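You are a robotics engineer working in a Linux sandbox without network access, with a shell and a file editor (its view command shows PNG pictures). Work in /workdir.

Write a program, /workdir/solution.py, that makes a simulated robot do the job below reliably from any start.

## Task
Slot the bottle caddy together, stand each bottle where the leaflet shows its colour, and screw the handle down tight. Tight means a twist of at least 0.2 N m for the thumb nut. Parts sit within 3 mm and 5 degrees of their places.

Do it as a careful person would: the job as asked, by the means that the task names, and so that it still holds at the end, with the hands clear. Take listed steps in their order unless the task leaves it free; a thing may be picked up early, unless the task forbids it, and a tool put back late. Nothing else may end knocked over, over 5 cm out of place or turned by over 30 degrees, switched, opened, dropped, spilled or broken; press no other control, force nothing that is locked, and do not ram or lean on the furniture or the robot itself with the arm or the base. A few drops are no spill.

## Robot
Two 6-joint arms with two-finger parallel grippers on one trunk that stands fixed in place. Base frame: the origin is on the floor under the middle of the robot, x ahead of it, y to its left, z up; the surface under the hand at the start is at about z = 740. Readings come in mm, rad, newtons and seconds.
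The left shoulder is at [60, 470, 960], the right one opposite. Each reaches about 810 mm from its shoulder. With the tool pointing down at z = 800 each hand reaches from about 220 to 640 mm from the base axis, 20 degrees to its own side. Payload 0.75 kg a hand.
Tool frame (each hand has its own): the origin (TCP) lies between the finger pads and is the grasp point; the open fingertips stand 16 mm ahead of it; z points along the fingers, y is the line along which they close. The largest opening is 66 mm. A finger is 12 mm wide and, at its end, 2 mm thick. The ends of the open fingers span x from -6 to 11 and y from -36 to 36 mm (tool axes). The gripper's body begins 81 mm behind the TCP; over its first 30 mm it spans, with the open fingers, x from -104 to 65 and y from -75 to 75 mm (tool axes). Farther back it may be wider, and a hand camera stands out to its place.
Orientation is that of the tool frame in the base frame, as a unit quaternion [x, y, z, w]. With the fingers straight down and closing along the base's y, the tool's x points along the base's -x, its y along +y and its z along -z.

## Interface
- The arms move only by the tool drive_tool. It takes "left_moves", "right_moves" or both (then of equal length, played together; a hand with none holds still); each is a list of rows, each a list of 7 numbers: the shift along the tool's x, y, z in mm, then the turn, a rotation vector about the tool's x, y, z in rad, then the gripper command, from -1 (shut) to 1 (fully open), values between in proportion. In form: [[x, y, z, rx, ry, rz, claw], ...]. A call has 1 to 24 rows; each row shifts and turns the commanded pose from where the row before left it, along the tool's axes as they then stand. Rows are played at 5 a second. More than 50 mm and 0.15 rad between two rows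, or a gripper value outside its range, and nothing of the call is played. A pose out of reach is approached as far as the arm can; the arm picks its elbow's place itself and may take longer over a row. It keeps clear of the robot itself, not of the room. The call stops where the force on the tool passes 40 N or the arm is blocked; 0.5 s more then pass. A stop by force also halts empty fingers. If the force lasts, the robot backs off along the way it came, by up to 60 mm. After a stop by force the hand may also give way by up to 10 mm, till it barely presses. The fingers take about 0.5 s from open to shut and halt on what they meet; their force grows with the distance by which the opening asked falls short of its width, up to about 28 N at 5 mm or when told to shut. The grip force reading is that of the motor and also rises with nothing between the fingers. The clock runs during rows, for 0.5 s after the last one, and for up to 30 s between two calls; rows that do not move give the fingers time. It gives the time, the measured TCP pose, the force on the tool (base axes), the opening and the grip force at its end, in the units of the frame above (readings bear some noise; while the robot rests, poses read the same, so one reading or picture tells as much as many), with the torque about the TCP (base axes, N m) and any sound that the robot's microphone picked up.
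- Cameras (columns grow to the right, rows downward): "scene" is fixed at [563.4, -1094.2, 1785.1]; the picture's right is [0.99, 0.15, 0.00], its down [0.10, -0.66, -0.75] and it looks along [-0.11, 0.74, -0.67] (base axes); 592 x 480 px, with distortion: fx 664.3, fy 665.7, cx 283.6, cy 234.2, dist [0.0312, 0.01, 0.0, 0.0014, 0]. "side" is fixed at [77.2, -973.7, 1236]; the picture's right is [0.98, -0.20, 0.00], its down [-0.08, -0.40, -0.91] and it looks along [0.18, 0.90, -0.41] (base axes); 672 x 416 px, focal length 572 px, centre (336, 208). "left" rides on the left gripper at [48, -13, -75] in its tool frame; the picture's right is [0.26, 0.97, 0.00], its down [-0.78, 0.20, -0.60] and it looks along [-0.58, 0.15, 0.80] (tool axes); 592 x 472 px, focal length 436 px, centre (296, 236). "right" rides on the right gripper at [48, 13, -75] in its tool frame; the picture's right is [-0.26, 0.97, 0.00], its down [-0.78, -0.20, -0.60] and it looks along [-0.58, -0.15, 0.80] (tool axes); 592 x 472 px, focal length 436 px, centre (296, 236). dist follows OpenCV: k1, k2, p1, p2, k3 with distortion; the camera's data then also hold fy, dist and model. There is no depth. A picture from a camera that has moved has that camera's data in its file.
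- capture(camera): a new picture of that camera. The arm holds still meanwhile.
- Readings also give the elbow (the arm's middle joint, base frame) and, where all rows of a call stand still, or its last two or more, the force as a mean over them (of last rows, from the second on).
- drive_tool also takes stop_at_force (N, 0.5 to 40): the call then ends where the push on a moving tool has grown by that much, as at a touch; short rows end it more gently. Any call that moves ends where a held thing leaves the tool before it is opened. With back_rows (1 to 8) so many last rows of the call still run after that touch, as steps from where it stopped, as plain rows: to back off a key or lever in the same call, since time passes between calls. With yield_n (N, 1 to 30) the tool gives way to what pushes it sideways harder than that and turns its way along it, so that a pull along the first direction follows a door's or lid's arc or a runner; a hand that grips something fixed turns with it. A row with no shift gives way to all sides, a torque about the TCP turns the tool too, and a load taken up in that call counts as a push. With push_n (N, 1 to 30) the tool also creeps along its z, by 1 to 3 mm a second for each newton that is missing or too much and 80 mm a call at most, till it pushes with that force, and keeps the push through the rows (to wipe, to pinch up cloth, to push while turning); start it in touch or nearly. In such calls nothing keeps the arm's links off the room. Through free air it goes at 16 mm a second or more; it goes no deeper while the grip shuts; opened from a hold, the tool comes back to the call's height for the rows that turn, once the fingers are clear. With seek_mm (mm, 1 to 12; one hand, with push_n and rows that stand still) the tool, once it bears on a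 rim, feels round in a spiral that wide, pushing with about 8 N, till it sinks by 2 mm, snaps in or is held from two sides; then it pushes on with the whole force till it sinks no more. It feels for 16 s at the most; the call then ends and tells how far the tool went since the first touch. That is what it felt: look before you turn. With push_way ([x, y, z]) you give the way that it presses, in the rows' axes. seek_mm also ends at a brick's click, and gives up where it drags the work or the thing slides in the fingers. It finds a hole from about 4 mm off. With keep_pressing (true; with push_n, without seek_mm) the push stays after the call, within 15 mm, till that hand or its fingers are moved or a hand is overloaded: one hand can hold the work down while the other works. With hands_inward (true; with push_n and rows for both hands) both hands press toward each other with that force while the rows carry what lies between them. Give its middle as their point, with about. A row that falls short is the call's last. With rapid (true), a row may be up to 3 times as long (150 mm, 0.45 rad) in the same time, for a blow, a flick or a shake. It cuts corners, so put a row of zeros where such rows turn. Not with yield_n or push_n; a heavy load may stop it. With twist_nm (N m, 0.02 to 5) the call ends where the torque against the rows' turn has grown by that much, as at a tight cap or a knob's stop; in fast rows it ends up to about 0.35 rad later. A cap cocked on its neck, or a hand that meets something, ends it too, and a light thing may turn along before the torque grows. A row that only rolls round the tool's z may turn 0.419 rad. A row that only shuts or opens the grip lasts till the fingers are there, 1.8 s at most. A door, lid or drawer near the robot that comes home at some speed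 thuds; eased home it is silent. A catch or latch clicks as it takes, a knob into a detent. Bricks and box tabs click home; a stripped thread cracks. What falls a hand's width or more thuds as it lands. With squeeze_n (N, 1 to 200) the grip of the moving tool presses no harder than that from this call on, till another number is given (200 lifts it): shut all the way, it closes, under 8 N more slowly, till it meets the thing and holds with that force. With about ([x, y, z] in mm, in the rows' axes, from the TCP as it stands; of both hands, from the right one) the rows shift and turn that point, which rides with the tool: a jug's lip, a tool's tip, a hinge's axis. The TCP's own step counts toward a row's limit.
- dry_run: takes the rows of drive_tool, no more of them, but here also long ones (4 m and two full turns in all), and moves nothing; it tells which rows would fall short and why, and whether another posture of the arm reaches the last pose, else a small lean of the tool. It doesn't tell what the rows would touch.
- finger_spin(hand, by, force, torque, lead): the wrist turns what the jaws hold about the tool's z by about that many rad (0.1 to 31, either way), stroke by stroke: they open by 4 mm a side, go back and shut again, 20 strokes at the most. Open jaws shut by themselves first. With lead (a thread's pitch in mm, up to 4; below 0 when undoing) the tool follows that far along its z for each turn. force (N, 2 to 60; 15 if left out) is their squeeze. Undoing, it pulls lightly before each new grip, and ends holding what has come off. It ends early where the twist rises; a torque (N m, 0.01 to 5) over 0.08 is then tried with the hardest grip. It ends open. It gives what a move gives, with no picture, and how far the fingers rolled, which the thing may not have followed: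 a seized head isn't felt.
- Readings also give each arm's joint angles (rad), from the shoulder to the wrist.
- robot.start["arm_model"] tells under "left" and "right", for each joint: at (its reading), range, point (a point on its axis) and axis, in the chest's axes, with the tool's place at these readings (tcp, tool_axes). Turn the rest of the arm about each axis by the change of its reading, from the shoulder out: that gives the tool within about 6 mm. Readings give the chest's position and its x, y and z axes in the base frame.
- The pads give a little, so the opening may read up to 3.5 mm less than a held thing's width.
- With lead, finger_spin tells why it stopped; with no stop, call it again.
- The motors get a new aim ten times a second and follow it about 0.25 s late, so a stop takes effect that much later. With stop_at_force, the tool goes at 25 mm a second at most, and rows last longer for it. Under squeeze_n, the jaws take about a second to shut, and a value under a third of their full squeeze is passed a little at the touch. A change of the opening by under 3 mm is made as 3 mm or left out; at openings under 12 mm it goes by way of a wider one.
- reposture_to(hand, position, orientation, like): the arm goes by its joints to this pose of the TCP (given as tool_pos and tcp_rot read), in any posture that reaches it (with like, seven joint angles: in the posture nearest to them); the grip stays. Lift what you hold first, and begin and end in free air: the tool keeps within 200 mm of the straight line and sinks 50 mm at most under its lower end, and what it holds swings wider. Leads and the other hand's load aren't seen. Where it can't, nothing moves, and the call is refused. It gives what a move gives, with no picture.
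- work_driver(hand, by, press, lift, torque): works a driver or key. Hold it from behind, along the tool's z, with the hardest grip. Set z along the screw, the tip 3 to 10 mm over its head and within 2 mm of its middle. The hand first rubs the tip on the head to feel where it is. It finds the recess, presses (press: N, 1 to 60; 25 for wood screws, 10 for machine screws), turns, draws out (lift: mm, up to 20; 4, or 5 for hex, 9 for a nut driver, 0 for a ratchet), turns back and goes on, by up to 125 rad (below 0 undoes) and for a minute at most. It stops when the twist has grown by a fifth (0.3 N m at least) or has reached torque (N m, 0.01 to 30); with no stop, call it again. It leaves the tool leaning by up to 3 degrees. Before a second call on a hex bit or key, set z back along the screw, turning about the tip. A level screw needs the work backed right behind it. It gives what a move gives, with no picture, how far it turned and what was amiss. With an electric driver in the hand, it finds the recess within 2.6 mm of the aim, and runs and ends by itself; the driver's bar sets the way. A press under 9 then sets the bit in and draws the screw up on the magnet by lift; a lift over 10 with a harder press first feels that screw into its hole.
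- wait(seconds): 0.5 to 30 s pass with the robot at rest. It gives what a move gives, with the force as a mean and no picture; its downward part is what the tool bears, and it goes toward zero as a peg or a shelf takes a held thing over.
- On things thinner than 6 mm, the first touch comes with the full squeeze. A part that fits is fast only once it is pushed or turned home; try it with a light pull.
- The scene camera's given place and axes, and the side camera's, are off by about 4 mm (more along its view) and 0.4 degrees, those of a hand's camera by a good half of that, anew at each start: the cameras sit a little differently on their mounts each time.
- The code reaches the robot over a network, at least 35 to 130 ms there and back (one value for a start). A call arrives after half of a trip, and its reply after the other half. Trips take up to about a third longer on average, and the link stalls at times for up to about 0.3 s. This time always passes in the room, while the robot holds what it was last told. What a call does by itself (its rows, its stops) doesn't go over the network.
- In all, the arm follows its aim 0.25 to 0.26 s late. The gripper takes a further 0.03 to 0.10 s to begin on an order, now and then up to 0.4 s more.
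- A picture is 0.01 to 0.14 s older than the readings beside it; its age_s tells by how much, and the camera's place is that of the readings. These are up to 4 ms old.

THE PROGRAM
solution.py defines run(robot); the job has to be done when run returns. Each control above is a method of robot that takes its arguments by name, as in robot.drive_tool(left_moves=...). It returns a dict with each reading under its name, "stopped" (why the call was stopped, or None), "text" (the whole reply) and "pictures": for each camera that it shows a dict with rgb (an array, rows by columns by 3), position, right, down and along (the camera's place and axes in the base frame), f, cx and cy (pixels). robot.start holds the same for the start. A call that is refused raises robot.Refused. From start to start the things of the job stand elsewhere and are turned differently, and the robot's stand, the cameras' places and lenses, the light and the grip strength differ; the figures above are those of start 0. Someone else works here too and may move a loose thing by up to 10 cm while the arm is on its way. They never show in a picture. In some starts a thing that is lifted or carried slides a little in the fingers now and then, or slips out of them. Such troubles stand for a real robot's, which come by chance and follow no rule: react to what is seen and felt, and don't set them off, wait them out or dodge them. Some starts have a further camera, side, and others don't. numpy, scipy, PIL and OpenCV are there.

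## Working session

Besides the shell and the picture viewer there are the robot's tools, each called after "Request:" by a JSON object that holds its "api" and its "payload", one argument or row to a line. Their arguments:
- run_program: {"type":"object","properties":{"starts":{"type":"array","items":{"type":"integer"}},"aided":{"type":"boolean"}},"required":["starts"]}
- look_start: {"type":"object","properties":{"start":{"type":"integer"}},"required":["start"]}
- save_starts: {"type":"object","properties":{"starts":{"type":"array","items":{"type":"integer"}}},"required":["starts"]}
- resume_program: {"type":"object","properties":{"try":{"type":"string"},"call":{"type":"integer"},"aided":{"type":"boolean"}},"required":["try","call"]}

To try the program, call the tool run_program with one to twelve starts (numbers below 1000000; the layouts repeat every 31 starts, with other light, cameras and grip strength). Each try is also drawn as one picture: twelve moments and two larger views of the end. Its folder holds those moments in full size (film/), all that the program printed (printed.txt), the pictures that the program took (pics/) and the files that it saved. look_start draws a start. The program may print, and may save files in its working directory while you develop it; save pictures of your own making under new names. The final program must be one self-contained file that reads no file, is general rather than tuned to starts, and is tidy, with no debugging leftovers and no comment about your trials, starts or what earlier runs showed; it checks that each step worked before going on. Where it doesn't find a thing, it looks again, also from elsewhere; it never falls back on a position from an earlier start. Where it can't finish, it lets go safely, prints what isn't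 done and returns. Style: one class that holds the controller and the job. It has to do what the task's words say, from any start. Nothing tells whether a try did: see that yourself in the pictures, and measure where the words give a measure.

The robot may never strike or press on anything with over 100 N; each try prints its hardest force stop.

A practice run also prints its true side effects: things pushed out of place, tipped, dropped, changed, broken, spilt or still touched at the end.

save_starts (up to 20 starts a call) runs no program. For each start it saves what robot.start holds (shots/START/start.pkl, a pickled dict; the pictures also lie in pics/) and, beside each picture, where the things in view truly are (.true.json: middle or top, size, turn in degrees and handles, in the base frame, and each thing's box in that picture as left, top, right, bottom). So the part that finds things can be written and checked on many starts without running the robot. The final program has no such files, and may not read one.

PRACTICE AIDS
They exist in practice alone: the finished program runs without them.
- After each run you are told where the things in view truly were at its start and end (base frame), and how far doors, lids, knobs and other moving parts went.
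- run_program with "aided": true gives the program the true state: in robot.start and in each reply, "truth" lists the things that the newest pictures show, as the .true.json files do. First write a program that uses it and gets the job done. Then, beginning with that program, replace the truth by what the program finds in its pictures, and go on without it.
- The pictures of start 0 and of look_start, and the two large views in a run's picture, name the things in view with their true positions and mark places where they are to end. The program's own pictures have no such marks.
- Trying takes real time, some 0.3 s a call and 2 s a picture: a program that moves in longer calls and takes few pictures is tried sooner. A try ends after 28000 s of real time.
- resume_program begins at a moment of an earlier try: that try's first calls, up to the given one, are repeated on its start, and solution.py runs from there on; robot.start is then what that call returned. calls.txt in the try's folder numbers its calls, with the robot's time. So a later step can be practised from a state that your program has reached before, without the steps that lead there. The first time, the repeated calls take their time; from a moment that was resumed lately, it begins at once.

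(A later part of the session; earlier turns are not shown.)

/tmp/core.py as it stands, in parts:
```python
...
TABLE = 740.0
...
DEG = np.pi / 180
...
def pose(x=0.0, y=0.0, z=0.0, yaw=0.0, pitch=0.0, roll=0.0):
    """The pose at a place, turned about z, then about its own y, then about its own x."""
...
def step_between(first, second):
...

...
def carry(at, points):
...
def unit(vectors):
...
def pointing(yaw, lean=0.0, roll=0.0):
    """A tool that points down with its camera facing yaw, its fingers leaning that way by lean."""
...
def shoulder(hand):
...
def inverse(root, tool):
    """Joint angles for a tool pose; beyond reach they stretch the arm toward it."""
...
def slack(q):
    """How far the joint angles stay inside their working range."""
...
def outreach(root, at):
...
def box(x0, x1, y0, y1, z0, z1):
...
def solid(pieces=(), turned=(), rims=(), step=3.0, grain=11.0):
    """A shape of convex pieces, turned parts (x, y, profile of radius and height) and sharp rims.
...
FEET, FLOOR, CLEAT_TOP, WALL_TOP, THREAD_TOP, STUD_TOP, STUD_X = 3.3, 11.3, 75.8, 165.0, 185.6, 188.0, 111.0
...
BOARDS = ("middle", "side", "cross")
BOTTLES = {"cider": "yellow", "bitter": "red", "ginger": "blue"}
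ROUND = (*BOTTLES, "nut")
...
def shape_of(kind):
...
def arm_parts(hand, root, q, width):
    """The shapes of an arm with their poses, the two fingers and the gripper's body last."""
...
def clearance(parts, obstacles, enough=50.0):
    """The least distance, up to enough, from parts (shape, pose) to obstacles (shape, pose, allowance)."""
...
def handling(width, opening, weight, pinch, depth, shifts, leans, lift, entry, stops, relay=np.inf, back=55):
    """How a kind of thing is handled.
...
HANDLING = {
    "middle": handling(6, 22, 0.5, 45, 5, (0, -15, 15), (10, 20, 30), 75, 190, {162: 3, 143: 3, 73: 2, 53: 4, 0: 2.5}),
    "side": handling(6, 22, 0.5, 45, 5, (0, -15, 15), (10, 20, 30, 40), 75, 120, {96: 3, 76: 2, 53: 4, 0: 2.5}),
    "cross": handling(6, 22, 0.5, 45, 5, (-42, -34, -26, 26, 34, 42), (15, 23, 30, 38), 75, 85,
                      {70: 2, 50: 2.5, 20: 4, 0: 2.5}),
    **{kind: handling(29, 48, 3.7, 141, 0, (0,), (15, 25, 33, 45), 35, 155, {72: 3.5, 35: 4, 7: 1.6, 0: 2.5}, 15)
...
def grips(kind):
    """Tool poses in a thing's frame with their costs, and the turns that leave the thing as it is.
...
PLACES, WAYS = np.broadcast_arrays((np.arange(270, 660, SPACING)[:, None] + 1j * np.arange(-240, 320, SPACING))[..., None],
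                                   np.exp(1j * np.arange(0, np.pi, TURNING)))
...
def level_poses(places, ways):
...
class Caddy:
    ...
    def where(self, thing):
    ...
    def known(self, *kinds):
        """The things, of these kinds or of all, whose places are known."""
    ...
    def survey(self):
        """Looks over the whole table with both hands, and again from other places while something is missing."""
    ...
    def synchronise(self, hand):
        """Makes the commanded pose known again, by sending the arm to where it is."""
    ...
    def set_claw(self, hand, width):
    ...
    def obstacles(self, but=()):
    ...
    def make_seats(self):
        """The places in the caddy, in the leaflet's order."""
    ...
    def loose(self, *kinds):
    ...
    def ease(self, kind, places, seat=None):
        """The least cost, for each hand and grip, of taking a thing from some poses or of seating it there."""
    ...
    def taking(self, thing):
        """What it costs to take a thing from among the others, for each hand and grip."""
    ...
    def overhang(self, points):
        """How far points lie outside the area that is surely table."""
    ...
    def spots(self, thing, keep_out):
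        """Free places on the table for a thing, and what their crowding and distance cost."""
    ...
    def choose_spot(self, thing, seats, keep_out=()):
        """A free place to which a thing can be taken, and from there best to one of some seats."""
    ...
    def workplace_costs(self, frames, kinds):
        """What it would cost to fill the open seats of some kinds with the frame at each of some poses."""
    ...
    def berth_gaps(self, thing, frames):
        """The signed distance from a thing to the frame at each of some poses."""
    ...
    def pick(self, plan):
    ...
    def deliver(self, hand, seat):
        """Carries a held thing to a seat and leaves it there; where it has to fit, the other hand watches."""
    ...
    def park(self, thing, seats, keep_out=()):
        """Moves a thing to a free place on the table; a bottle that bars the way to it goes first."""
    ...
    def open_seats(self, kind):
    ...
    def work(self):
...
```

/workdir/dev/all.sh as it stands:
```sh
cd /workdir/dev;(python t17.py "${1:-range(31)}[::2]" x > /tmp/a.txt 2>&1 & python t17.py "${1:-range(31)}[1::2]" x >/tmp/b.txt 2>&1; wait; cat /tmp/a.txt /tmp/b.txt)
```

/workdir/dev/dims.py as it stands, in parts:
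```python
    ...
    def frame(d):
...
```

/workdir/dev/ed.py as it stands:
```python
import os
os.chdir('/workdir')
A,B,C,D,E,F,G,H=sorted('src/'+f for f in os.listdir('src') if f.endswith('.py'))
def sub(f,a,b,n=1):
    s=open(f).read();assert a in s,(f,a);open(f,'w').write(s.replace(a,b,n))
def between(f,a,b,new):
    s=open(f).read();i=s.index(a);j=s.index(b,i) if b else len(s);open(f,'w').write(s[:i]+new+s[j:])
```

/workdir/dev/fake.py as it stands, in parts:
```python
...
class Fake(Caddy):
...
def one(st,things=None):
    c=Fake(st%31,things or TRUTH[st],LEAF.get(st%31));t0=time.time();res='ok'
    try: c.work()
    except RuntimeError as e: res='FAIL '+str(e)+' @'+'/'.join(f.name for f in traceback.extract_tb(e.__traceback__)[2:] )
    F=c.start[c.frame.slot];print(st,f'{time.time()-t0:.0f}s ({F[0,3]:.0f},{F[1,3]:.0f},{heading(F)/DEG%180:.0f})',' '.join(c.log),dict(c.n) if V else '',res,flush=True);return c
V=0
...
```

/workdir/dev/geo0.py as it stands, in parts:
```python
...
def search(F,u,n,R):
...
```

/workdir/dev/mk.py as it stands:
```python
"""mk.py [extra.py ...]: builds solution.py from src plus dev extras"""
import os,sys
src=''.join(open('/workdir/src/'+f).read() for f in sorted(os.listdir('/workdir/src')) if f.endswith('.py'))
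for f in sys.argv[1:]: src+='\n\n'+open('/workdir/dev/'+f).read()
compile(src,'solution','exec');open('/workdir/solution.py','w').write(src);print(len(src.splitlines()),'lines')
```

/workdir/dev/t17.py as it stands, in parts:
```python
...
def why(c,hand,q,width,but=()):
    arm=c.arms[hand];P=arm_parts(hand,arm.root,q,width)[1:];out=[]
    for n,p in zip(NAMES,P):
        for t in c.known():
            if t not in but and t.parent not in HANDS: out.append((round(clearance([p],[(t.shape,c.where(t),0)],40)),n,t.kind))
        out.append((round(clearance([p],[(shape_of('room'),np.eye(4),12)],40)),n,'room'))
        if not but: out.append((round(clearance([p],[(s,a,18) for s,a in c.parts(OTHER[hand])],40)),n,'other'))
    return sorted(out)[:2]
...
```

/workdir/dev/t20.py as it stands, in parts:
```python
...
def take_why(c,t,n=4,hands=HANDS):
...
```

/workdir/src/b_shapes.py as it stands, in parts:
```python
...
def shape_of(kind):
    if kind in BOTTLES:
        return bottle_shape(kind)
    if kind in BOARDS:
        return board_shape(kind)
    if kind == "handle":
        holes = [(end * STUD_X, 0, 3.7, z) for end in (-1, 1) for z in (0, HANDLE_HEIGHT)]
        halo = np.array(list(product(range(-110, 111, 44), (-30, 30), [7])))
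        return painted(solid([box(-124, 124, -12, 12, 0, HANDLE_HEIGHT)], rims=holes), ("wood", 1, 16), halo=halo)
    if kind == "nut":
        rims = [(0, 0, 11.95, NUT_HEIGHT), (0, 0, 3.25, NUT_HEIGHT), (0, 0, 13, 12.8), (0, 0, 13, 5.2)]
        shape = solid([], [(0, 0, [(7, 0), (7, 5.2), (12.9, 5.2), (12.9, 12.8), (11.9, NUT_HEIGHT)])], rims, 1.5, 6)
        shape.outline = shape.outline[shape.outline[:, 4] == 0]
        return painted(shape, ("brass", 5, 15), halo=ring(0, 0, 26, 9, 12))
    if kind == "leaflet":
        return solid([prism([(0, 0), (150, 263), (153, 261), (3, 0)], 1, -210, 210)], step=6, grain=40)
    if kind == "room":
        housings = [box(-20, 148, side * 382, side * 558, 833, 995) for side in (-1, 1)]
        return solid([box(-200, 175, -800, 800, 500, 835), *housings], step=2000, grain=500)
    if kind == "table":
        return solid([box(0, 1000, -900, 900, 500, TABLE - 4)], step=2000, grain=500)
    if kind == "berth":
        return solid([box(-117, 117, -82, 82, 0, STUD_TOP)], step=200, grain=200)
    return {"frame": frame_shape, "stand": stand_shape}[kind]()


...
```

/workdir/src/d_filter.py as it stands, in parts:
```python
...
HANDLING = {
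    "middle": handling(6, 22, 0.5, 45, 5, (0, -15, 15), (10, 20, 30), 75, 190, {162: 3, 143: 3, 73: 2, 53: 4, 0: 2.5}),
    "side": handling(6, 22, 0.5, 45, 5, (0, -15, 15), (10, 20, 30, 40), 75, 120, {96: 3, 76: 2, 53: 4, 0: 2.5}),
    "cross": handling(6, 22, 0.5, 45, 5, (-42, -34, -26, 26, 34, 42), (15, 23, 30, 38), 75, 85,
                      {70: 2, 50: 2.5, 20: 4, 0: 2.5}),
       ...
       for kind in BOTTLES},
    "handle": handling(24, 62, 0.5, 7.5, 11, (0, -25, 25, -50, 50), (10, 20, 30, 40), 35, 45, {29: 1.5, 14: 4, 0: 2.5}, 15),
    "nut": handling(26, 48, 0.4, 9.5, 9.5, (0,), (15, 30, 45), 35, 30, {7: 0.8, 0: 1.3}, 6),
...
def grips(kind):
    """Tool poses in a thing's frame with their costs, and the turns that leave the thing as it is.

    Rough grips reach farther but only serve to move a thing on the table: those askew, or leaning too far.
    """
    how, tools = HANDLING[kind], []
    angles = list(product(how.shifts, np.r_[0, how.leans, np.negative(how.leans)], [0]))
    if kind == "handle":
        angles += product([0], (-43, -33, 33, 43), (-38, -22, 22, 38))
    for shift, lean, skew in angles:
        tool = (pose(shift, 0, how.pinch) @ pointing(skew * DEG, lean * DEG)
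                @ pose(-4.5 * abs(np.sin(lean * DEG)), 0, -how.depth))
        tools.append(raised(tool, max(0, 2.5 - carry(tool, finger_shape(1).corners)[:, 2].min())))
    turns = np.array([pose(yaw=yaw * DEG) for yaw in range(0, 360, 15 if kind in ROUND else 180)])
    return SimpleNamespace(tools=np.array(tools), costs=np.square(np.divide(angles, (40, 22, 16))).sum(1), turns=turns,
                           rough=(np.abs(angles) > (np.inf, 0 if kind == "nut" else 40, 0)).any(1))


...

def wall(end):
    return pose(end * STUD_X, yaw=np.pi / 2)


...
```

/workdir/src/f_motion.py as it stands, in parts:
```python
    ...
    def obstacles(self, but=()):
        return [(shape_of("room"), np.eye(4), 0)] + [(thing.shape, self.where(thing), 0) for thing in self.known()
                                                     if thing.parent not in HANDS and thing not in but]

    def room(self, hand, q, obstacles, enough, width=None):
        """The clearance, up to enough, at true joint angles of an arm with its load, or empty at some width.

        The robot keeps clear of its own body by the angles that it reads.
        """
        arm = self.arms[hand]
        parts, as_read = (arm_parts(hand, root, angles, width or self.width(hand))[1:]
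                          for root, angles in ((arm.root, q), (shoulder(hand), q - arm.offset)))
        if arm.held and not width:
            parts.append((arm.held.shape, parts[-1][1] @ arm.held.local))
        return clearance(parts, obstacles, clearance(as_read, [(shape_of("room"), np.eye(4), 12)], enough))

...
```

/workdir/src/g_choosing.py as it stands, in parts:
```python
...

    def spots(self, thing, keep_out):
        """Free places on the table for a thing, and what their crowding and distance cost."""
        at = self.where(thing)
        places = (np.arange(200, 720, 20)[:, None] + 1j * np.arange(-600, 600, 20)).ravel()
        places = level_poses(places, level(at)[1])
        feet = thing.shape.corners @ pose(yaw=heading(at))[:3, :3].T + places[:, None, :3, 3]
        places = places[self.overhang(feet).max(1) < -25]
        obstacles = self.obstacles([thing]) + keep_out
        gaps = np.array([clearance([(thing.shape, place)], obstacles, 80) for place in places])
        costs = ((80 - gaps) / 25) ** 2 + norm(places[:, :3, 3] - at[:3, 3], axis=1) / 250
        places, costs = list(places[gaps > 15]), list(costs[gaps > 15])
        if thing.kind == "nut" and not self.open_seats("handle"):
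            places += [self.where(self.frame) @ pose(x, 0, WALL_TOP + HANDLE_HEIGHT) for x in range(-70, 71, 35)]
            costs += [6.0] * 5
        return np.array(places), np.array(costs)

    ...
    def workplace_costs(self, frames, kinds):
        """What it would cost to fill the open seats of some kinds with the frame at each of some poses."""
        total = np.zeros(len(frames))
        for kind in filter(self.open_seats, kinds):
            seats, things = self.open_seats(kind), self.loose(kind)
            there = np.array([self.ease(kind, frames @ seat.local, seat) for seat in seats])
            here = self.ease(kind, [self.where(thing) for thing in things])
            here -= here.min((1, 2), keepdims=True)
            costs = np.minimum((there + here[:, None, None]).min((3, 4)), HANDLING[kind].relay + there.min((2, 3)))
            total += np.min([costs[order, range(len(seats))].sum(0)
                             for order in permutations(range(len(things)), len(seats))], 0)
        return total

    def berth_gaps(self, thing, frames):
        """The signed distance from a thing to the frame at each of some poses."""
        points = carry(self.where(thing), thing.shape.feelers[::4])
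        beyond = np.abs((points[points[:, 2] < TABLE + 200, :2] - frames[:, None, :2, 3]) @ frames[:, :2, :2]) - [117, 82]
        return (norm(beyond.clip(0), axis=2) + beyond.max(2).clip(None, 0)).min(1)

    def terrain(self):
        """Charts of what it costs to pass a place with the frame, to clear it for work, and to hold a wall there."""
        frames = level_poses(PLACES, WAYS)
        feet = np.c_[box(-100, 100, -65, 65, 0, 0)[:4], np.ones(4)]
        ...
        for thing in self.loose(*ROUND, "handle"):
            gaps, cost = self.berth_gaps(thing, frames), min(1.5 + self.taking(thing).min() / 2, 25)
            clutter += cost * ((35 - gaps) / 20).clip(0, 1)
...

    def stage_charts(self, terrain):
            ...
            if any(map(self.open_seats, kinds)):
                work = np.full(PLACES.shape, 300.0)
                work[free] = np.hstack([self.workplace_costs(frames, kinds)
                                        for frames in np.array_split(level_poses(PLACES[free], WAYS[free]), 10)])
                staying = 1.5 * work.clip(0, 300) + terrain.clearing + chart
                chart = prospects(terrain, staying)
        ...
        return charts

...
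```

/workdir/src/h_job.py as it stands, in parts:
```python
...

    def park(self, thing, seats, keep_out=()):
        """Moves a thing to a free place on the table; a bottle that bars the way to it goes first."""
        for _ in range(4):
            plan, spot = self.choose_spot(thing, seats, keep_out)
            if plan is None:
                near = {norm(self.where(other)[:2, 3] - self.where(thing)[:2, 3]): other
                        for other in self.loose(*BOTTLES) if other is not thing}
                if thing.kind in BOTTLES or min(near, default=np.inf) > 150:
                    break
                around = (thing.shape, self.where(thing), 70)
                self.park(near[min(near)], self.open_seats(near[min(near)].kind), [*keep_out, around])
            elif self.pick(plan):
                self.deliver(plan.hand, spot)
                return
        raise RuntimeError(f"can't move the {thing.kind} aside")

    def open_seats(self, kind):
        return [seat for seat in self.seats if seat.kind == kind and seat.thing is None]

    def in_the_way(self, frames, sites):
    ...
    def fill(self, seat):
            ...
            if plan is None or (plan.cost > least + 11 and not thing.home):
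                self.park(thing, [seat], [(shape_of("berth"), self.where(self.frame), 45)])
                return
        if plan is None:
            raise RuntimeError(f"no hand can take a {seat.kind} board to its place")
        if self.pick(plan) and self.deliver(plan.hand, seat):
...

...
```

Request:
{"api": "run_program", "payload": {
  "starts": [8]
}}

```text
start 8: the program ran to its end; ended at 1 s after 14 calls; force stops 0; side effects: none; picture: runs/029_start8/film.png
truly, at the start (base frame, mm): caddy frame middle [390.0, 40.0, 834.0], turned -90.0 degrees; side board middle [204.0, 325.0, 779.0], turned -83.0 degrees; side board middle [242.0, 330.0, 779.0], turned -83.0 degrees; middle board middle [280.0, 335.0, 779.0], turned -83.0 degrees; cross board middle [318.0, 339.0, 779.0], turned -83.0 degrees; cross board middle [355.0, 344.0, 779.0], turned -83.0 degrees; bitter stubby bottle middle [442.0, -187.0, 812.0], turned -102.0 degrees; bitter stubby bottle middle [407.0, -434.0, 812.0], turned 153.0 degrees; cider stubby bottle middle [238.0, -324.0, 812.0], turned -56.0 degrees; cider stubby bottle middle [231.0, 55.0, 812.0], turned -37.0 degrees; ginger stubby bottle middle [270.0, -200.0, 812.0], turned 113.0 degrees; ginger stubby bottle middle [447.0, -286.0, 812.0], turned 53.0 degrees; handle bar middle [453.0, 428.0, 747.0], turned 91.0 degrees; thumb nut middle [227.0, -70.0, 747.0], turned -117.0 degrees; thumb nut middle [522.0, -24.0, 747.0], turned 143.0 degrees; leaflet middle [584.0, 455.0, 873.0], turned -89.0 degrees
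truly, at the end (base frame, mm): caddy frame middle [390.0, 40.0, 834.0], turned -90.0 degrees; side board middle [204.0, 325.0, 779.0], turned -83.0 degrees; side board middle [242.0, 330.0, 779.0], turned -83.0 degrees; middle board middle [280.0, 335.0, 779.0], turned -83.0 degrees; cross board middle [318.0, 339.0, 779.0], turned -83.0 degrees; cross board middle [355.0, 344.0, 779.0], turned -83.0 degrees; bitter stubby bottle middle [442.0, -187.0, 812.0], turned -102.0 degrees; bitter stubby bottle middle [407.0, -434.0, 812.0], turned 153.0 degrees; cider stubby bottle middle [238.0, -324.0, 812.0], turned -56.0 degrees; cider stubby bottle middle [231.0, 55.0, 812.0], turned -37.0 degrees; ginger stubby bottle middle [270.0, -200.0, 812.0], turned 113.0 degrees; ginger stubby bottle middle [447.0, -286.0, 812.0], turned 53.0 degrees; handle bar middle [453.0, 428.0, 747.0], turned 91.0 degrees; thumb nut middle [227.0, -70.0, 747.0], turned -117.0 degrees; thumb nut middle [522.0, -24.0, 747.0], turned 143.0 degrees; leaflet middle [584.0, 455.0, 873.0], turned -89.0 degrees
left hand would fall short: row 9, 10, 11, 12, 13, 14, 15, 16, 17, 18, 19, 20, 21, 22, 23 (row 9: the arm would meet the robot's body; short by 4.0 mm and 0.0 rad; no clear posture reaches the last pose from here)
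(326, 798, 90, 0, 22) 226.0 [50, 12, 36] 0.17 left hand would fall short: row 9, 10, 11, 12, 13, 14, 15, 16, 17, 18, 19, 20, 21, 22, 23 (row 9: the arm woul
(326, 798, -90, 0, 22) 226.0 [12, 50, 34] 0.17 left hand would fall short: row 9, 10, 11, 12, 13, 14, 15, 16, 17, 18, 19, 20, 21, 22, 23 (row 9: the arm woul
(326, 798, -90, 0, 12) 226.0 [15, 50, 34] 0.17 left hand would fall short: row 9, 10, 11, 12, 13, 14, 15, 16, 17, 18, 19, 20, 21, 22, 23 (row 9: the arm woul
(326, 806, -90, 0, 22) 222.0 [11, 50, 38] 0.16 left hand would fall short: row 10, 11, 12, 13, 14, 15, 16, 17, 18, 19, 20, 21, 22, 23 (row 10: the arm would 
(326, 798, -90, 20, 22) 230.0 [14, 50, 7] 0.04 left hand would fall short: row 8, 9, 10, 11, 12, 13, 14, 15, 16, 17, 18, 19, 20, 21, 22, 23 (row 8: the arm w
(326, 798, 90, -20, 22) 226.0 [50, 10, 3] 0.03 left hand would fall short: row 9, 10, 11, 12, 13, 14, 15, 16, 17, 18, 19, 20, 21, 22, 23 (row 9: the arm woul
(326, 798, 90, 20, 22) 226.0 [50, 10, 28] 0.26 left hand would fall short: row 9, 10, 11, 12, 13, 14, 15, 16, 17, 18, 19, 20, 21, 22, 23 (row 9: the arm woul
(392, 798, 90, 0, 22) 226.0 [50, 12, 3] 0.04 left hand would fall short: row 9, 10, 11, 12, 13, 14, 15, 16, 17, 18, 19, 20, 21, 22, 23 (row 9: the arm woul
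(392, 798, 90, 20, 22) 226.0 [50, 10, 3] 0.17 left hand would fall short: row 9, 10, 11, 12, 13, 14, 15, 16, 17, 18, 19, 20, 21, 22, 23 (row 9: the arm woul
(392, 798, 90, -20, 22) 234.0 [50, 18, 11] 0.0 left hand would fall short: row 7, 8, 9, 10, 11, 12, 13, 14, 15, 16, 17, 18, 19, 20, 21, 22, 23 (row 7: the ar
(470, 798, 90, 0, 22) 234.0 [50, 18, 11] 0.01 left hand would fall short: row 7, 8, 9, 10, 11, 12, 13, 14, 15, 16, 17, 18, 19, 20, 21, 22, 23 (row 7: the ar
(70, 759, -90, 0, 48) 238.0 [9, 50, 0] 0.55 left hand would fall short: row 6, 7, 8, 9, 10, 11, 12, 13, 14, 15, 16, 17, 18, 19, 20, 21, 22, 23 (row 6: the
(70, 759, 0, 0, 48) 226.0 [29, 29, -5] 0.56 left hand would fall short: row 9, 10, 11, 12, 13, 14, 15, 16, 17, 18, 19, 20, 21, 22, 23 (row 9: the arm woul
(70, 759, -180, 20, 48) 290.0 [50, 50, 50] 0.5 left hand would fall short: row 1, 2, 3, 4, 5, 6, 7, 8, 9, 10, 11, 12, 13, 14, 15, 16, 17, 18, 19, 20, 21, 22,
calls 0 looks 0 cpu 0
```

```bash
cd /workdir/dev && cat > m_b.py <<'EOF'
import re
def MAIN(c):
    h='left';c.synchronise(h)
    for y,z,yaw,lean,roll,w in [(326,798,90,0,0,22),(326,798,-90,0,0,22),(326,798,90,20,0,22),(392,798,90,0,0,22),(392,798,90,20,0,22),(392,798,-90,-20,0,22),(392,798,76,20,0,22),(392,798,-104,-20,0,22),(392,798,-104,-30,0,22),(326,798,90,0,10,22),(326,798,90,0,-10,22),(326,798,-90,0,0,12),(326,806,-90,0,0,12),(70,759,-90,0,0,48),(70,759,0,0,0,48),(70,759,0,-15,0,48)]:
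        c.set_claw(h,w)
        P=[c.arms[h].aim,pose(290,y,960)@pointing(yaw*DEG,lean*DEG)]+[pose(x,y,z)@pointing(yaw*DEG,lean*DEG,roll*DEG) for x in range(246,181,-3)]
        t=c.robot.robot.dry_run(left_moves=[[*step_between(a,b).round(4).tolist(),2*w/66-1] for a,b in zip(P,P[1:])])['text']
        m=re.search(r'[Rr]ows? (\d+)',t);k=m and int(m.group(1))
        gap=k and [round(clearance([p],[(shape_of('room'),np.eye(4),0)])) for p in arm_parts(h,shoulder(h),inverse(shoulder(h),P[k]),w)[3:]]
        print((y,z,yaw,lean,roll,w),k and P[k][0,3],gap,k and round(slack(inverse(shoulder(h),P[k])),2),re.findall(r'\(row \d+: ([^;]*)',t))
EOF
python mk.py dbg.py m_b.py
```

```text
2037 lines
```

Request:
{"api": "run_program", "payload": {
  "starts": [8]
}}

```text
start 8: the program ran to its end; ended at 5 s after 20 calls; force stops 0; side effects: none; picture: runs/030_start8/film.png
truly, at the start (base frame, mm): caddy frame middle [390.0, 40.0, 834.0], turned -90.0 degrees; side board middle [204.0, 325.0, 779.0], turned -83.0 degrees; side board middle [242.0, 330.0, 779.0], turned -83.0 degrees; middle board middle [280.0, 335.0, 779.0], turned -83.0 degrees; cross board middle [318.0, 339.0, 779.0], turned -83.0 degrees; cross board middle [355.0, 344.0, 779.0], turned -83.0 degrees; bitter stubby bottle middle [442.0, -187.0, 812.0], turned -102.0 degrees; bitter stubby bottle middle [407.0, -434.0, 812.0], turned 153.0 degrees; cider stubby bottle middle [238.0, -324.0, 812.0], turned -56.0 degrees; cider stubby bottle middle [231.0, 55.0, 812.0], turned -37.0 degrees; ginger stubby bottle middle [270.0, -200.0, 812.0], turned 113.0 degrees; ginger stubby bottle middle [447.0, -286.0, 812.0], turned 53.0 degrees; handle bar middle [453.0, 428.0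, 747.0], turned 91.0 degrees; thumb nut middle [227.0, -70.0, 747.0], turned -117.0 degrees; thumb nut middle [522.0, -24.0, 747.0], turned 143.0 degrees; leaflet middle [584.0, 455.0, 873.0], turned -89.0 degrees
truly, at the end (base frame, mm): caddy frame middle [390.0, 40.0, 834.0], turned -90.0 degrees; side board middle [204.0, 325.0, 779.0], turned -83.0 degrees; side board middle [242.0, 330.0, 779.0], turned -83.0 degrees; middle board middle [280.0, 335.0, 779.0], turned -83.0 degrees; cross board middle [318.0, 339.0, 779.0], turned -83.0 degrees; cross board middle [355.0, 344.0, 779.0], turned -83.0 degrees; bitter stubby bottle middle [442.0, -187.0, 812.0], turned -102.0 degrees; bitter stubby bottle middle [407.0, -434.0, 812.0], turned 153.0 degrees; cider stubby bottle middle [238.0, -324.0, 812.0], turned -56.0 degrees; cider stubby bottle middle [231.0, 55.0, 812.0], turned -37.0 degrees; ginger stubby bottle middle [270.0, -200.0, 812.0], turned 113.0 degrees; ginger stubby bottle middle [447.0, -286.0, 812.0], turned 53.0 degrees; handle bar middle [453.0, 428.0, 747.0], turned 91.0 degrees; thumb nut middle [227.0, -70.0, 747.0], turned -117.0 degrees; thumb nut middle [522.0, -24.0, 747.0], turned 143.0 degrees; leaflet middle [584.0, 455.0, 873.0], turned -89.0 degrees
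(326, 798, 90, 0, 0, 22) 207.0 [43, -2, 33] 0.12 ["the arm would meet the robot's body"]
(326, 798, -90, 0, 0, 22) 207.0 [-2, 43, 34] 0.12 ["the arm would meet the robot's body"]
(326, 798, 90, 20, 0, 22) 210.0 [46, -1, 28] 0.22 ["the arm would meet the robot's body"]
(392, 798, 90, 0, 0, 22) 228.0 [50, 12, 5] 0.05 ["the arm would meet the robot's body"]
(392, 798, 90, 20, 0, 22) 210.0 [46, -1, -3] 0.12 ["the arm would meet the robot's body"]
(392, 798, -90, -20, 0, 22) 210.0 [-2, 46, -1] 0.12 ["the arm would meet the robot's body"]
(392, 798, 76, 20, 0, 22) 222.0 [50, 0, -4] 0.11 ["the arm would meet the robot's body"]
(392, 798, -104, -20, 0, 22) 222.0 [0, 50, -3] 0.11 ["the arm would meet the robot's body"]
(392, 798, -104, -30, 0, 22) 228.0 [2, 50, -5] 0.18 ["the arm would meet the robot's body"]
(326, 798, 90, 0, 10, 22) 201.0 [34, -1, 36] 0.19 ["the arm would meet the robot's body"]
(326, 798, 90, 0, -10, 22) 216.0 [46, -2, 19] 0.06 ["the arm would meet the robot's body"]
(326, 798, -90, 0, 0, 12) 204.0 [0, 35, 31] 0.11 ["the arm would meet the robot's body"]
(326, 806, -90, 0, 0, 12) 201.0 [0, 32, 28] 0.11 ["the arm would meet the robot's body"]
(70, 759, -90, 0, 0, 48) 243.0 [14, 50, 0] 0.54 ["the arm would meet the robot's body"]
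(70, 759, 0, 0, 0, 48) 231.0 [34, 34, -5] 0.55 ["the arm would meet the robot's body"]
(70, 759, 0, -15, 0, 48) 186.0 [-1, -1, 1] 0.53 ["the arm would meet the robot's body"]
calls 4 looks 0 cpu 0
```

```bash
cd /workdir && grep -h -i "body\|STOP" runs/0{16,17,18}*/log.txt | cut -c1-520 | head -8; grep -h "short" runs/*/log.txt | cut -c1-420 | head -4
```

```text
[88]     drive_ l 20  t177 [ 305.  -128.8  888.1] F [-0.2 -1.2 -3.6] Mz 0.01 w 27.2 STOP stopped in row 5 (left hand): the arm was blocked; the commanded pose is now the measured one left joints allow a turn about the tool's z of: [2.967, -3.142] | stops so far: 1 | stopped in row 5 (left hand): the arm was blocked; the commanded pose is now the measured one
[88] deliver RAISED the left arm was stopped on its way
[88] park RAISED the left arm was stopped on its way
[88] make_workplace RAISED the left arm was stopped on its way
    raise RuntimeError(f"the {hand} arm was stopped on its way")
RuntimeError: the left arm was stopped on its way
[91]     drive_ l 2  t180 [ 275.  -155.1  901.8] F [-0.9 -0.9 -3.9] Mz 0.0 w 27.0 STOP stopped in row 2 (left hand): the arm was blocked; the commanded pose is now the measured one 
[180]     drive_ l 9  t327 [227.2 399.3 819.4] F [ 0.3 -0.4  0.9] Mz -0.05 w 21.8  left hand out of reach, approached as far as the arm can: row 6 (row 6: the arm would meet the robot's body; short by 8.0 mm and 0.0 rad)
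[180]     drive_ l 9  t327 [227.2 399.3 819.4] F [ 0.3 -0.4  0.9] Mz -0.05 w 21.8  left hand out of reach, approached as far as the arm can: row 6 (row 6: the arm would meet the robot's body; short by 8.0 mm and 0.0 rad)
[185]     drive_ l 9  t333 [225.8 399.3 820.5] F [ 1.4 -0.5  2. ] Mz -0.01 w 21.8  left hand out of reach, approached as far as the arm can: row 5 (row 5: the arm would meet the robot's body; short by 3.0 mm and 0.0 rad)
[190]     drive_ l 9  t339 [226.8 399.5 820.3] F [0.3 0.  1.3] Mz -0.07 w 21.8  left hand out of reach, approached as far as the arm can: row 5 (row 5: the arm would meet the robot's body; short by 3.0 mm and 0.0 rad)
[195]     drive_ l 9  t344 [226.9 400.1 820.5] F [0.1 0.7 0.9] Mz -0.05 w 21.8  left hand out of reach, approached as far as the arm can: row 5 (row 5: the arm would meet the robot's body; short by 3.0 mm and 0.0 rad)
```

```bash
cd /workdir/dev && cat > /tmp/e.py <<'EOF'
from ed import *
sub(D,'"middle": handling(6, 22, 0.5, 45, 5, (0, -15, 15)','"middle": handling(6, 18, 0.5, 45, 5, (0, -15, 15, -55, 55)')
sub(D,'"side": handling(6, 22, 0.5, 45, 5, (0, -15, 15), (10, 20, 30, 40), 75, 120, {','"side": handling(6, 18, 0.5, 45, 5, (0, -15, 15, -55, 55, -75, 75), (10, 20, 30, 40), 75, 120,\n                     {')
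sub(D,'"cross": handling(6, 22','"cross": handling(6, 18')
sub(F,'[(shape_of("room"), np.eye(4), 12)]','[(shape_of("room"), np.eye(4), 0)]')
sub(F,'return [(shape_of("room"), np.eye(4), 0)] + [(thing.shape, self.where(thing), 0) for thing in self.known()\n ','return [(shape_of("room"), np.eye(4), -5)] + [(thing.shape, self.where(thing), 0) for thing in self.known()\n  ')
sub('dev/t17.py',"np.eye(4),12)","np.eye(4),0)")
sub(B,'solid([box(-117, 117, -82, 82, 0, STUD_TOP)], step=200, grain=200)','solid([box(-117, 117, -82, 82, 0, 1)], step=5, grain=9)')
sub(D,'def wall(end):','''def ground_gaps(shape, places, other, at):
    """The signed distance, seen from above, from a shape at each of some places to another one at a pose."""
    points = carry(at, other.feelers[::4])
    local = (points[points[:, 2] < TABLE + 200, :2] - places[:, None, :2, 3]) @ places[:, :2, :2]
    if shape.round:
        return norm(local, axis=2).min(1) - shape.high[0]
    beyond = np.abs(local) - shape.high[:2]
    return (norm(beyond.clip(0), axis=2) + beyond.max(2).clip(None, 0)).min(1)


def wall(end):''')
between(G,'    def berth_gaps','    def terrain','''    def berth_gaps(self, thing, frames):
        return ground_gaps(self.frame.shape, frames, thing.shape, self.where(thing))

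''')
between(G,'    def spots','        costs = ((80 - gaps)','''    def spots(self, thing, keep_out):
        """Free places on the table for a thing, and what their crowding and distance cost."""
        at = self.where(thing)
        places = (np.arange(220, 720, 20)[:, None] + 1j * np.arange(-600, 600, 20)).reshape(-1, 1)
        places = level_poses(places, np.exp(1j * np.arange(0, 1 if thing.shape.round else 180, 20) * DEG))
        feet = np.c_[thing.shape.corners, np.ones(len(thing.shape.corners))] @ places.swapaxes(1, 2)
        places = places[self.overhang(feet).max(1) < -25]
        gaps = np.min([ground_gaps(thing.shape, places, shape, other) - allowance
                       for shape, other, allowance in self.obstacles([thing]) + keep_out], 0).clip(0, 80)
''')
sub(G,'''            costs = np.minimum((there + here[:, None, None]).min((3, 4)), HANDLING[kind].relay + there.min((2, 3)))
''','''            costs = np.minimum((there + here[:, None, None]).min(4), 6 + there.min(3) + here.min(2)[:, None, None])
            costs = np.minimum(costs.min(3), HANDLING[kind].relay + there.min((2, 3)))
''')
sub(D,'14: 4, 0: 2.5}, 15)','14: 4, 0: 2.5}, 60)')
sub(G,'min(1.5 + self.taking(thing).min() / 2, 25)','min(2 + 2 * (thing.kind != "nut") + self.taking(thing).min() / 2, 25)')
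between(H,'    def park(','    def open_seats','''    def park(self, thing, seats, keep_out=()):
        """Moves a thing to a free place on the table, if it can; a bottle that bars the way to it goes first."""
        for _ in range(4):
            plan, spot = self.choose_spot(thing, seats, keep_out)
            if plan is None:
                at = self.where(thing)
                root = min((arm.root for arm in self.arms.values()), key=lambda root: outreach(root, at))
                before = pose(*60 * unit((root - at)[:2, 3])) @ at
                bars = [other for other in self.loose(*BOTTLES) if outreach(before, self.where(other)) < 150
                        and (thing.kind not in BOTTLES or outreach(root, self.where(other)) < outreach(root, at))]
                if not any(self.park(other, self.open_seats(other.kind), [*keep_out, (thing.shape, before, 130)])
                           for other in sorted(bars, key=lambda other: outreach(before, self.where(other)))):
                    break
            elif self.pick(plan):
                self.deliver(plan.hand, spot)
                return True
        return False

''')
sub(H,'''                self.park(thing, [seat], [(shape_of("berth"), self.where(self.frame), 45)])
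                return
        if plan is None:
            raise RuntimeError(f"no hand can take a {seat.kind} board to its place")''','''                if self.park(thing, [seat], [(shape_of("berth"), self.where(self.frame), 45)]):
                    return
        if plan is None:
            raise RuntimeError(f"no hand can take the {seat.kind} to its place")''')
EOF
./py /tmp/e.py; time bash all.sh "[3,4,5,8,9,10,18,27]" | cut -c1-400
```

```text
3 27s (485,244,103) !slack-0.06 P cidR0:0 P ginL15:1 P cidL0:0 P bitR0:0 P P ginR33:6 P nutR15:1 midL10:5 sidL10:4 sidL10:1 croL23:12 croL15:8 P DL(413,115,74) DL(372,111,92) DL(362,12,101) cidL25:2 cidR25:2 bitR15:3 bitR33:4 ginL15:3 ginR0:3 hanL10:3 nutR0:2 P nutL30:3 nutL0:3  ok
5 21s (489,-119,76) P nutR15:2 P nutR15:4 DR(441,-88,51) DL(377,-42,84) midL20:11 sidL40:17 sidL10:1 croL23:12 croL30:14 cidR25:1 cidR33:4 bitR15:1 bitR25:3 ginR33:7 ginR0:3 P hanL43:20 hanL20:4 P nutR30:5 nutL0:9 nutR0:3  ok
9 9s (508,-108,4) P cidR0:0 P nutR15:2 DR(451,-56,164) DR(449,-47,161) DR(432,-18,171) midL30:16 sidL10:5  FAIL no hand can take the side to its place @fill
  side [420.8  -85.13] 39.8 left 22 1 [-1.14  1.17  0.63  0.68  1.02 -1.25] inf (9, 'body', 'frame') [-1.14  1.08  0.4   0.59  1.28 -1.04] inf (40, 'body', 'bitter') take [4.2]
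  side [420.8  -85.13] 93.9 left 3 1 [-1.12  1.21  0.48  0.46  1.17 -1.08] inf (7, 'body', 'frame') [-1.12  1.15  0.2   0.42  1.48 -0.93] inf (40, 'body', 'bitter') take [2.7]
18 20s (522,-112,42) P cidR0:0 P ginR0:0 P nutR15:4 DR(421,-209,43) DR(361,-116,83) DL(366,-11,86) midL20:6 sidL30:9 sidL10:1 croL23:12 croL30:9 DR(350,-56,81) cidR15:1 cidR15:1 bitR0:1 bitR25:2 ginR25:5 ginR0:3 P  FAIL no hand can take the handle to its place @fill
  handle [350.16 -55.71] 2.0 right 10 0 [ 0.9   0.38  1.51  0.1   1.1  -0.55] 0.1 (14, 'f+', 'cider') [ 0.9   0.34  1.41  0.09  1.23 -0.53] 0.1 (40, 'body', 'bitter') take [inf]
  handle [350.16 -55.71] 2.3 right 9 0 [ 0.94  0.49  1.34  0.    1.32 -0.47] 0.1 (13, 'f+', 'cider') [ 0.94  0.46  1.23  0.    1.45 -0.47] 0.1 (40, 'body', 'bitter') take [inf]
4 24s (441,127,79) P bitR0:0 P ginR0:0 P nutL15:1 DL(397,116,62) midL10:5 sidL10:5 sidL0:4 croL15:12 croL23:9 DL(315,67,91) DR(316,-38,91) cidR15:1 cidR33:9 bitR0:1 bitR15:2 ginR25:5 ginR0:2 hanL10:4 P nutR30:2 nutR0:2 nutL0:2  ok
8 25s (390,40,90) P bitR0:0 P ginR0:0 P cidR15:1 midL0:7 sidL30:8 sidL10:13 croL23:12 croL23:9 DR(357,-53,80) cidR15:1 cidR15:1 bitR0:1 bitR25:2 ginR25:6 ginR0:2 hanL30:4 nutL0:11 P nutR30:9 nutR0:3  ok
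10 22s (544,-16,14) P ginR33:4 P ginR0:0 P nutR15:1 P nutR15:1 DR(447,37,170) DL(428,66,160) midL20:6 sidL10:5 sidL20:3 croL23:11 croL23:10 DR(467,-63,126) DR(445,-119,151) DR(414,-127,140) cidR15:1 cidR0:0 bitR25:3 bitR25:2 ginR0:2 ginR15:3 P hanL43:23 hanL40:9 nutR0:3 nutR0:2  ok
27 23s (540,119,165) P ginR15:1 P nutL0:0 DL(468,138,165) midL10:6 sidL10:5 sidL10:2 croL23:11 croL30:7 DL(415,39,24) DR(415,-52,54) DL(357,-43,79) cidR25:1 P P bitR25:1 cidR45:11 cidR15:1 bitR0:1 bitR25:2 ginR33:6 ginR0:2 P hanL33:11 hanL20:4 nutL0:3 P nutL30:7 nutR0:4  ok
real	1m35.690s
user	2m48.041s
sys	0m3.890s
```

```bash
cd /workdir/dev && ./py t19.py 9 | head -12;  ./py t19.py 9 432,-18,171 | head -6; cat > /tmp/t.py <<'EOF'
from t20 import *
c=one(18);t=c.loose('handle')[0];take_why(c,t,6);print(c.taking(t).min(1))
EOF
./py /tmp/t.py | tail -8
```

```text
best sites [('(390,-40,80)', 100), ('(330,-20,80)', 146), ('(390,20,170)', 164), ('(430,-20,10)', 227), ('(370,-80,60)', 293), ('(430,-60,20)', 375), ('(450,-60,60)', 386)]
(508,-108,4) stay [522.01] V [128.18] haz [0.] end 1 holds [array([3.22]), array([0.])] right
(451,-56,164) stay [426.35] V [122.47] haz [2.09] end 1 holds [array([0.37]), array([0.02])] right
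(449,-47,161) stay [387.84] V [121.35] haz [2.12] end -1 holds [array([635.33]), array([1.19])] right
(432,-18,171) stay [116.25] V [111.18] haz [6.58] 
best sites [('(390,-60,90)', 44), ('(410,-60,110)', 63), ('(410,-100,150)', 70), ('(470,-140,120)', 81), ('(390,-40,110)', 89), ('(370,-80,160)', 98), ('(310,-120,90)', 106)]
(432,-18,171) stay [454.53] V [64.32] haz [6.58] end -1 holds [array([234.87]), array([2.59])] right
(464,-136,134) stay [84.58] V [58.44] haz [2.99] end 1 holds [array([108.77]), array([0.04])] right
(462,-79,120) stay [175.97] V [55.13] haz [0.96] end -1 holds [array([1326.6]), array([0.08])] right
(421,-86,102) stay [102.69] V [51.56] haz [1.47] end -1 holds [array([971.24]), array([0.])] right
(394,-84,90) stay [66.69] V [47.28] haz [2.08] end -1 holds [array([684.97]), array([0.])] right
(390,-71,88) stay [48.71] V [45.54] haz [2.49] 
best sites [('(390,-40,80)', 100), ('(450,0,0)', 150), ('(470,0,160)', 244), ('(430,-60,90)', 348), ('(430,-100,40)', 392), ('(470,-60,20)', 401), ('(430,-140,20)', 410)]
(432,-18,171) stay [119.78] V [113.76] haz [29.52] 
best sites [('(390,-60,90)', 44), ('(410,-60,110)', 63), ('(410,-100,150)', 70), ('(470,-140,120)', 81), ('(390,-40,110)', 89), ('(330,-220,90)', 99), ('(310,-140,90)', 111)]
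(432,-18,171) stay [454.59] V [66.66] haz [29.52] end -1 holds [array([235.91]), array([2.73])] right
(423,-125,130) stay [60.75] V [59.71] haz [3.55] 
handle [623. 170.] -100
   6.2 left 51 1 (-2, 'f+', 'stand') [-0.33  1.1   0.88 -0.62  0.94 -1.8 ]
   8.0 left 52 1 (-2, 'f+', 'stand') [-0.37  1.    1.09 -0.6   0.69 -2.03]
   6.5 left 55 0 (-2, 'f-', 'stand') [-0.34  1.1   0.86 -0.61  0.95  1.33]
   8.1 left 56 0 (-2, 'f-', 'stand') [-0.37  1.    1.07 -0.58  0.7   1.09]
   6.5 left 59 0 (-2, 'f-', 'stand') [-0.29  1.08  0.98 -0.88  0.88  1.58]
   9.5 left 60 0 (-2, 'f-', 'stand') [-0.34  0.97  1.21 -0.98  0.59  1.49]
[inf inf]
```

```bash
cd /workdir/dev && cat > /tmp/e.py <<'EOF'
from ed import *
sub(D,'product([0], (-43, -33, 33, 43)','product((0, -70, 70), (-43, -33, -23, 23, 33, 43)')
sub(D,'"handle": handling(24, 62,','"handle": handling(24, 56,')
EOF
./py /tmp/e.py; cat > /tmp/t.py <<'EOF'
from t20 import *
c=Fake(9,TRUTH[9],LEAF.get(9));c.survey();c.seats=c.make_seats();F=pose(432,-18,740,171*DEG)
print([c.workplace_costs(F[None],[k]) for k in BOARDS],[c.ease(s.kind,F@s.local,s).min(2) for s in c.seats[:5]],PLACES.shape)
c=one(18)
EOF
./py /tmp/t.py | tail -8
```

```text
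[array([6.17]), array([7.4]), array([14.18])] [array([[6.17, 5.19]]), array([[ 0.9 , 91.09]]), array([[41.04,  0.21]]), array([[7.81, 6.12]]), array([[6.12, 6.12]])] (20, 28, 18)
18 21s (522,-112,42) P cidR0:0 P ginR0:0 P nutR15:4 DR(421,-209,43) DR(361,-116,83) DL(366,-11,86) midL20:6 sidL30:9 sidL10:1 croL23:12 croL30:9 DL(352,-55,91) cidR15:1 cidR15:1 bitR0:1 bitR25:2 ginR25:5 ginR0:2 P hanL33:17 hanL20:4 nutR0:3 nutL0:11  ok
```

```bash
cd /workdir/dev && cat > /tmp/e.py <<'EOF'
from ed import *
between(G,'            there = np.array([self.ease(kind, frames @','            total += np.min','''            there = np.array([np.vstack([self.ease(kind, batch @ seat.local, seat) for batch in np.array_split(frames, 10)])
                              for seat in seats])
            there += 3 * (there - 15).clip(0)
            here = self.ease(kind, [self.where(thing) for thing in things])
            if kind not in ROUND:
                here = np.minimum(here + 25, [self.taking(thing) - grips(kind).costs for thing in things])
            here -= here.min((1, 2), keepdims=True)
            costs = (there + here[:, None, None]).min((3, 4))
            if kind not in BOARDS:
                regripped = 6 + (there.min(3) + here.min(2)[:, None, None]).min(3)
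                costs = np.minimum(np.minimum(costs, regripped), HANDLING[kind].relay + there.min((2, 3)))
''')
between(G,'                work[free] = np.hstack','                staying =','''                work[free] = self.workplace_costs(level_poses(PLACES[free], WAYS[free]), kinds)
''')
sub(G,'work.clip(0, 300)','work.clip(0, 150)')
sub(G,'np.full(PLACES.shape, 300.0)','np.full(PLACES.shape, np.inf)')
EOF
./py /tmp/e.py; sed -i "s/print(st,f'{time.time()-t0:.0f}s/c.log=[x for x in c.log if x[0] in 'PD!(' or int(x.split(':')[1])>(13 if 'cro' in x else 10)];print(st,f'{time.time()-t0:.0f}s/" fake.py; time bash all.sh | cut -c1-400
```

```text
0 25s (486,37,161) P P P P P DL(385,67,162) DR(383,-48,124) DR(336,-83,99)  ok
2 27s (479,170,121) P P P DL(400,215,136) DL(340,121,96) DR(346,-19,93) P nutL0:12  ok
4 26s (441,127,79) P P P DL(397,116,62) DL(315,67,91) DR(316,-38,91) P  ok
6 22s (510,-20,44) P P DL(393,-53,81) DL(375,-19,90) croL23:14 DR(370,-48,88)  ok
8 26s (390,40,90) P P P sidL10:13 DR(357,-53,80) nutL0:11 P  ok
10 23s (544,-16,14) P P P P DR(447,37,170) DL(428,66,160) DR(467,-63,126) DR(445,-119,151) DR(414,-127,140) P hanL43:23  ok
12 12s (580,-68,169) P P DR(402,-57,175) DR(358,-43,0) DR(343,-40,179) midL30:15  FAIL no hand can take the side to its place @fill
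  side [ 342.59 -108.43] 92.6 left 22 1 [-1.29  1.26  0.44  0.7   1.28 -1.43] inf (9, 'body', 'frame') [-1.29  1.19  0.2   0.66  1.53 -1.22] inf (40, 'body', 'bitter') take [5.3]
  side [ 342.59 -108.43] 131.2 left 3 1 [-1.27  1.32  0.26  0.5   1.41 -1.3 ] inf (7, 'body', 'frame') [-1.27  1.16  0.2   0.5   1.61 -1.19] inf (40, 'body', 'bitter') take [5.3]
14 25s (459,141,4) P P P DL(473,38,45) DL(371,53,87) DR(386,-48,93) ginR33:11 P  ok
16 22s (468,-35,76) P P P DR(420,-4,51) DL(342,9,84) DL(333,-18,87)  ok
18 19s (522,-112,42) P P P DR(421,-209,43) DR(361,-116,83) DL(366,-11,86) DL(352,-55,91) P hanL33:17 nutL0:11  ok
20 18s (431,-19,155) P P DL(455,34,130) DR(376,23,98) DR(335,-51,81) P  ok
22 20s (471,131,112) P P P DL(436,111,130) DR(436,-40,103) DL(430,-63,108) P bitR45:12 P P  ok
24 25s (529,130,4) P P P P DL(354,95,10) DL(443,34,50) DL(326,-38,83)  ok
26 27s (488,69,164) P P P P P DL(416,89,164) DL(418,32,9) DR(427,-75,50) DL(349,-64,82) P hanL33:15 P P P P P P P P P  FAIL the nut is not in its place @
  nut [ 333.84 -174.25] 2.1 right 0 0 [ 0.82  0.2   1.7   0.    1.24 -0.61] 0.1 (12, 'f+', 'handle') [ 0.82  0.18  1.63  0.    1.33 -0.61] 0.1 (31, 'f+', 'frame') take [inf]
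  nut [ 333.84 -174.25] 2.1 right 0 12 [ 0.82  0.2   1.7  -0.    1.24  2.53] 0.4 (12, 'f+', 'handle') [ 0.82  0.18  1.63 -0.    1.33  2.53] 0.4 (31, 'f+', 'frame') take [inf]
28 25s (535,34,171) P P P P DL(410,87,162) DL(413,114,150) DR(415,18,121) DR(333,-57,82) P hanL33:11  ok
30 22s (503,-15,20) P P P P DR(473,-46,27) DR(392,37,168) DR(386,-72,128) DR(351,-93,110)  ok
1 25s (442,146,90) P P P P DL(396,103,114) DR(356,-44,87) P  ok
3 29s (485,244,103) !slack-0.06 P P P P P P P P DL(413,115,74) DL(372,92,91) DL(361,-8,99) P  ok
5 22s (489,-119,76) P P DL(414,-81,108) DR(373,-56,91) DR(370,-42,90) sidL30:13 croL30:19 P hanL23:13 P  ok
7 24s (458,-24,94) P P P DL(412,-64,118) DR(332,19,96) DR(335,-56,94) P  ok
9 19s (508,-108,4) P P DR(431,-35,158) DR(428,-26,162) DR(433,-20,158) DR(420,-20,160) midL20:14 sidL40:13 croL30:18 DR(483,-21,149) DR(418,-99,107) DR(410,-71,107) P hanL33:13  ok
11 23s (549,-20,11) P P P P DR(419,54,163) DL(407,72,157) DR(408,-48,120) DR(352,-61,95) P nutR45:13  ok
13 23s (471,-13,80) P P DL(369,45,118) DR(335,-17,96) P hanL33:15 P nutL45:12  ok
15 24s (601,55,106) P P P P DL(508,82,134) DR(427,75,102) DR(391,-44,84) P P hanL33:11  ok
17 23s (514,61,108) P P P P P DL(399,59,147) DR(335,-22,105) DR(332,-68,100)  ok
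19 20s (443,38,88) P P P DL(416,52,99) DR(376,-22,82) DL(341,-60,97) P  ok
21 18s (501,1,16) P P DR(426,-125,45) DL(342,-67,87) DL(329,-24,93)  ok
23 10s (597,-43,12) P P P P DR(436,-115,21) DR(437,-204,52) DR(448,-195,53) DR(366,-126,94) DR(371,-140,93) DL(369,-65,92) DR(371,-205,91) DR(370,-65,91) DR(371,-205,90) DR(370,-65,91)  FAIL no hand can take the middle to its place @fill
  middle [370.06 -64.53] 5.0 left 17 1 [-0.97  0.9   1.1  -0.43  0.74  0.85] 0.4 (1, 'wrist', 'frame') [-0.97  0.74  0.75 -0.3   1.22  0.64] 0.1 (40, 'body', 'bitter') take [6.7]
  middle [370.06 -64.53] 27.8 left 2 1 [-0.98  0.94  0.98 -0.23  0.94  0.69] 0.7 (12, 'body', 'frame') [-0.98  0.87  0.46 -0.19  1.52  0.56] 0.3 (40, 'body', 'bitter') take [4.8]
25 25s (549,-40,175) P P P P P DR(411,49,155) DR(342,-23,113) P  ok
27 24s (540,119,165) P P DL(468,138,165) DL(415,39,24) DR(415,-52,54) DL(357,-43,79) P P cidR45:11 P hanL33:11 P  ok
29 23s (435,27,96) P DL(395,70,109) DR(345,-24,84) P bitR45:14 P nutL45:12  ok
real	6m4.771s
user	11m21.718s
sys	0m11.736s
```

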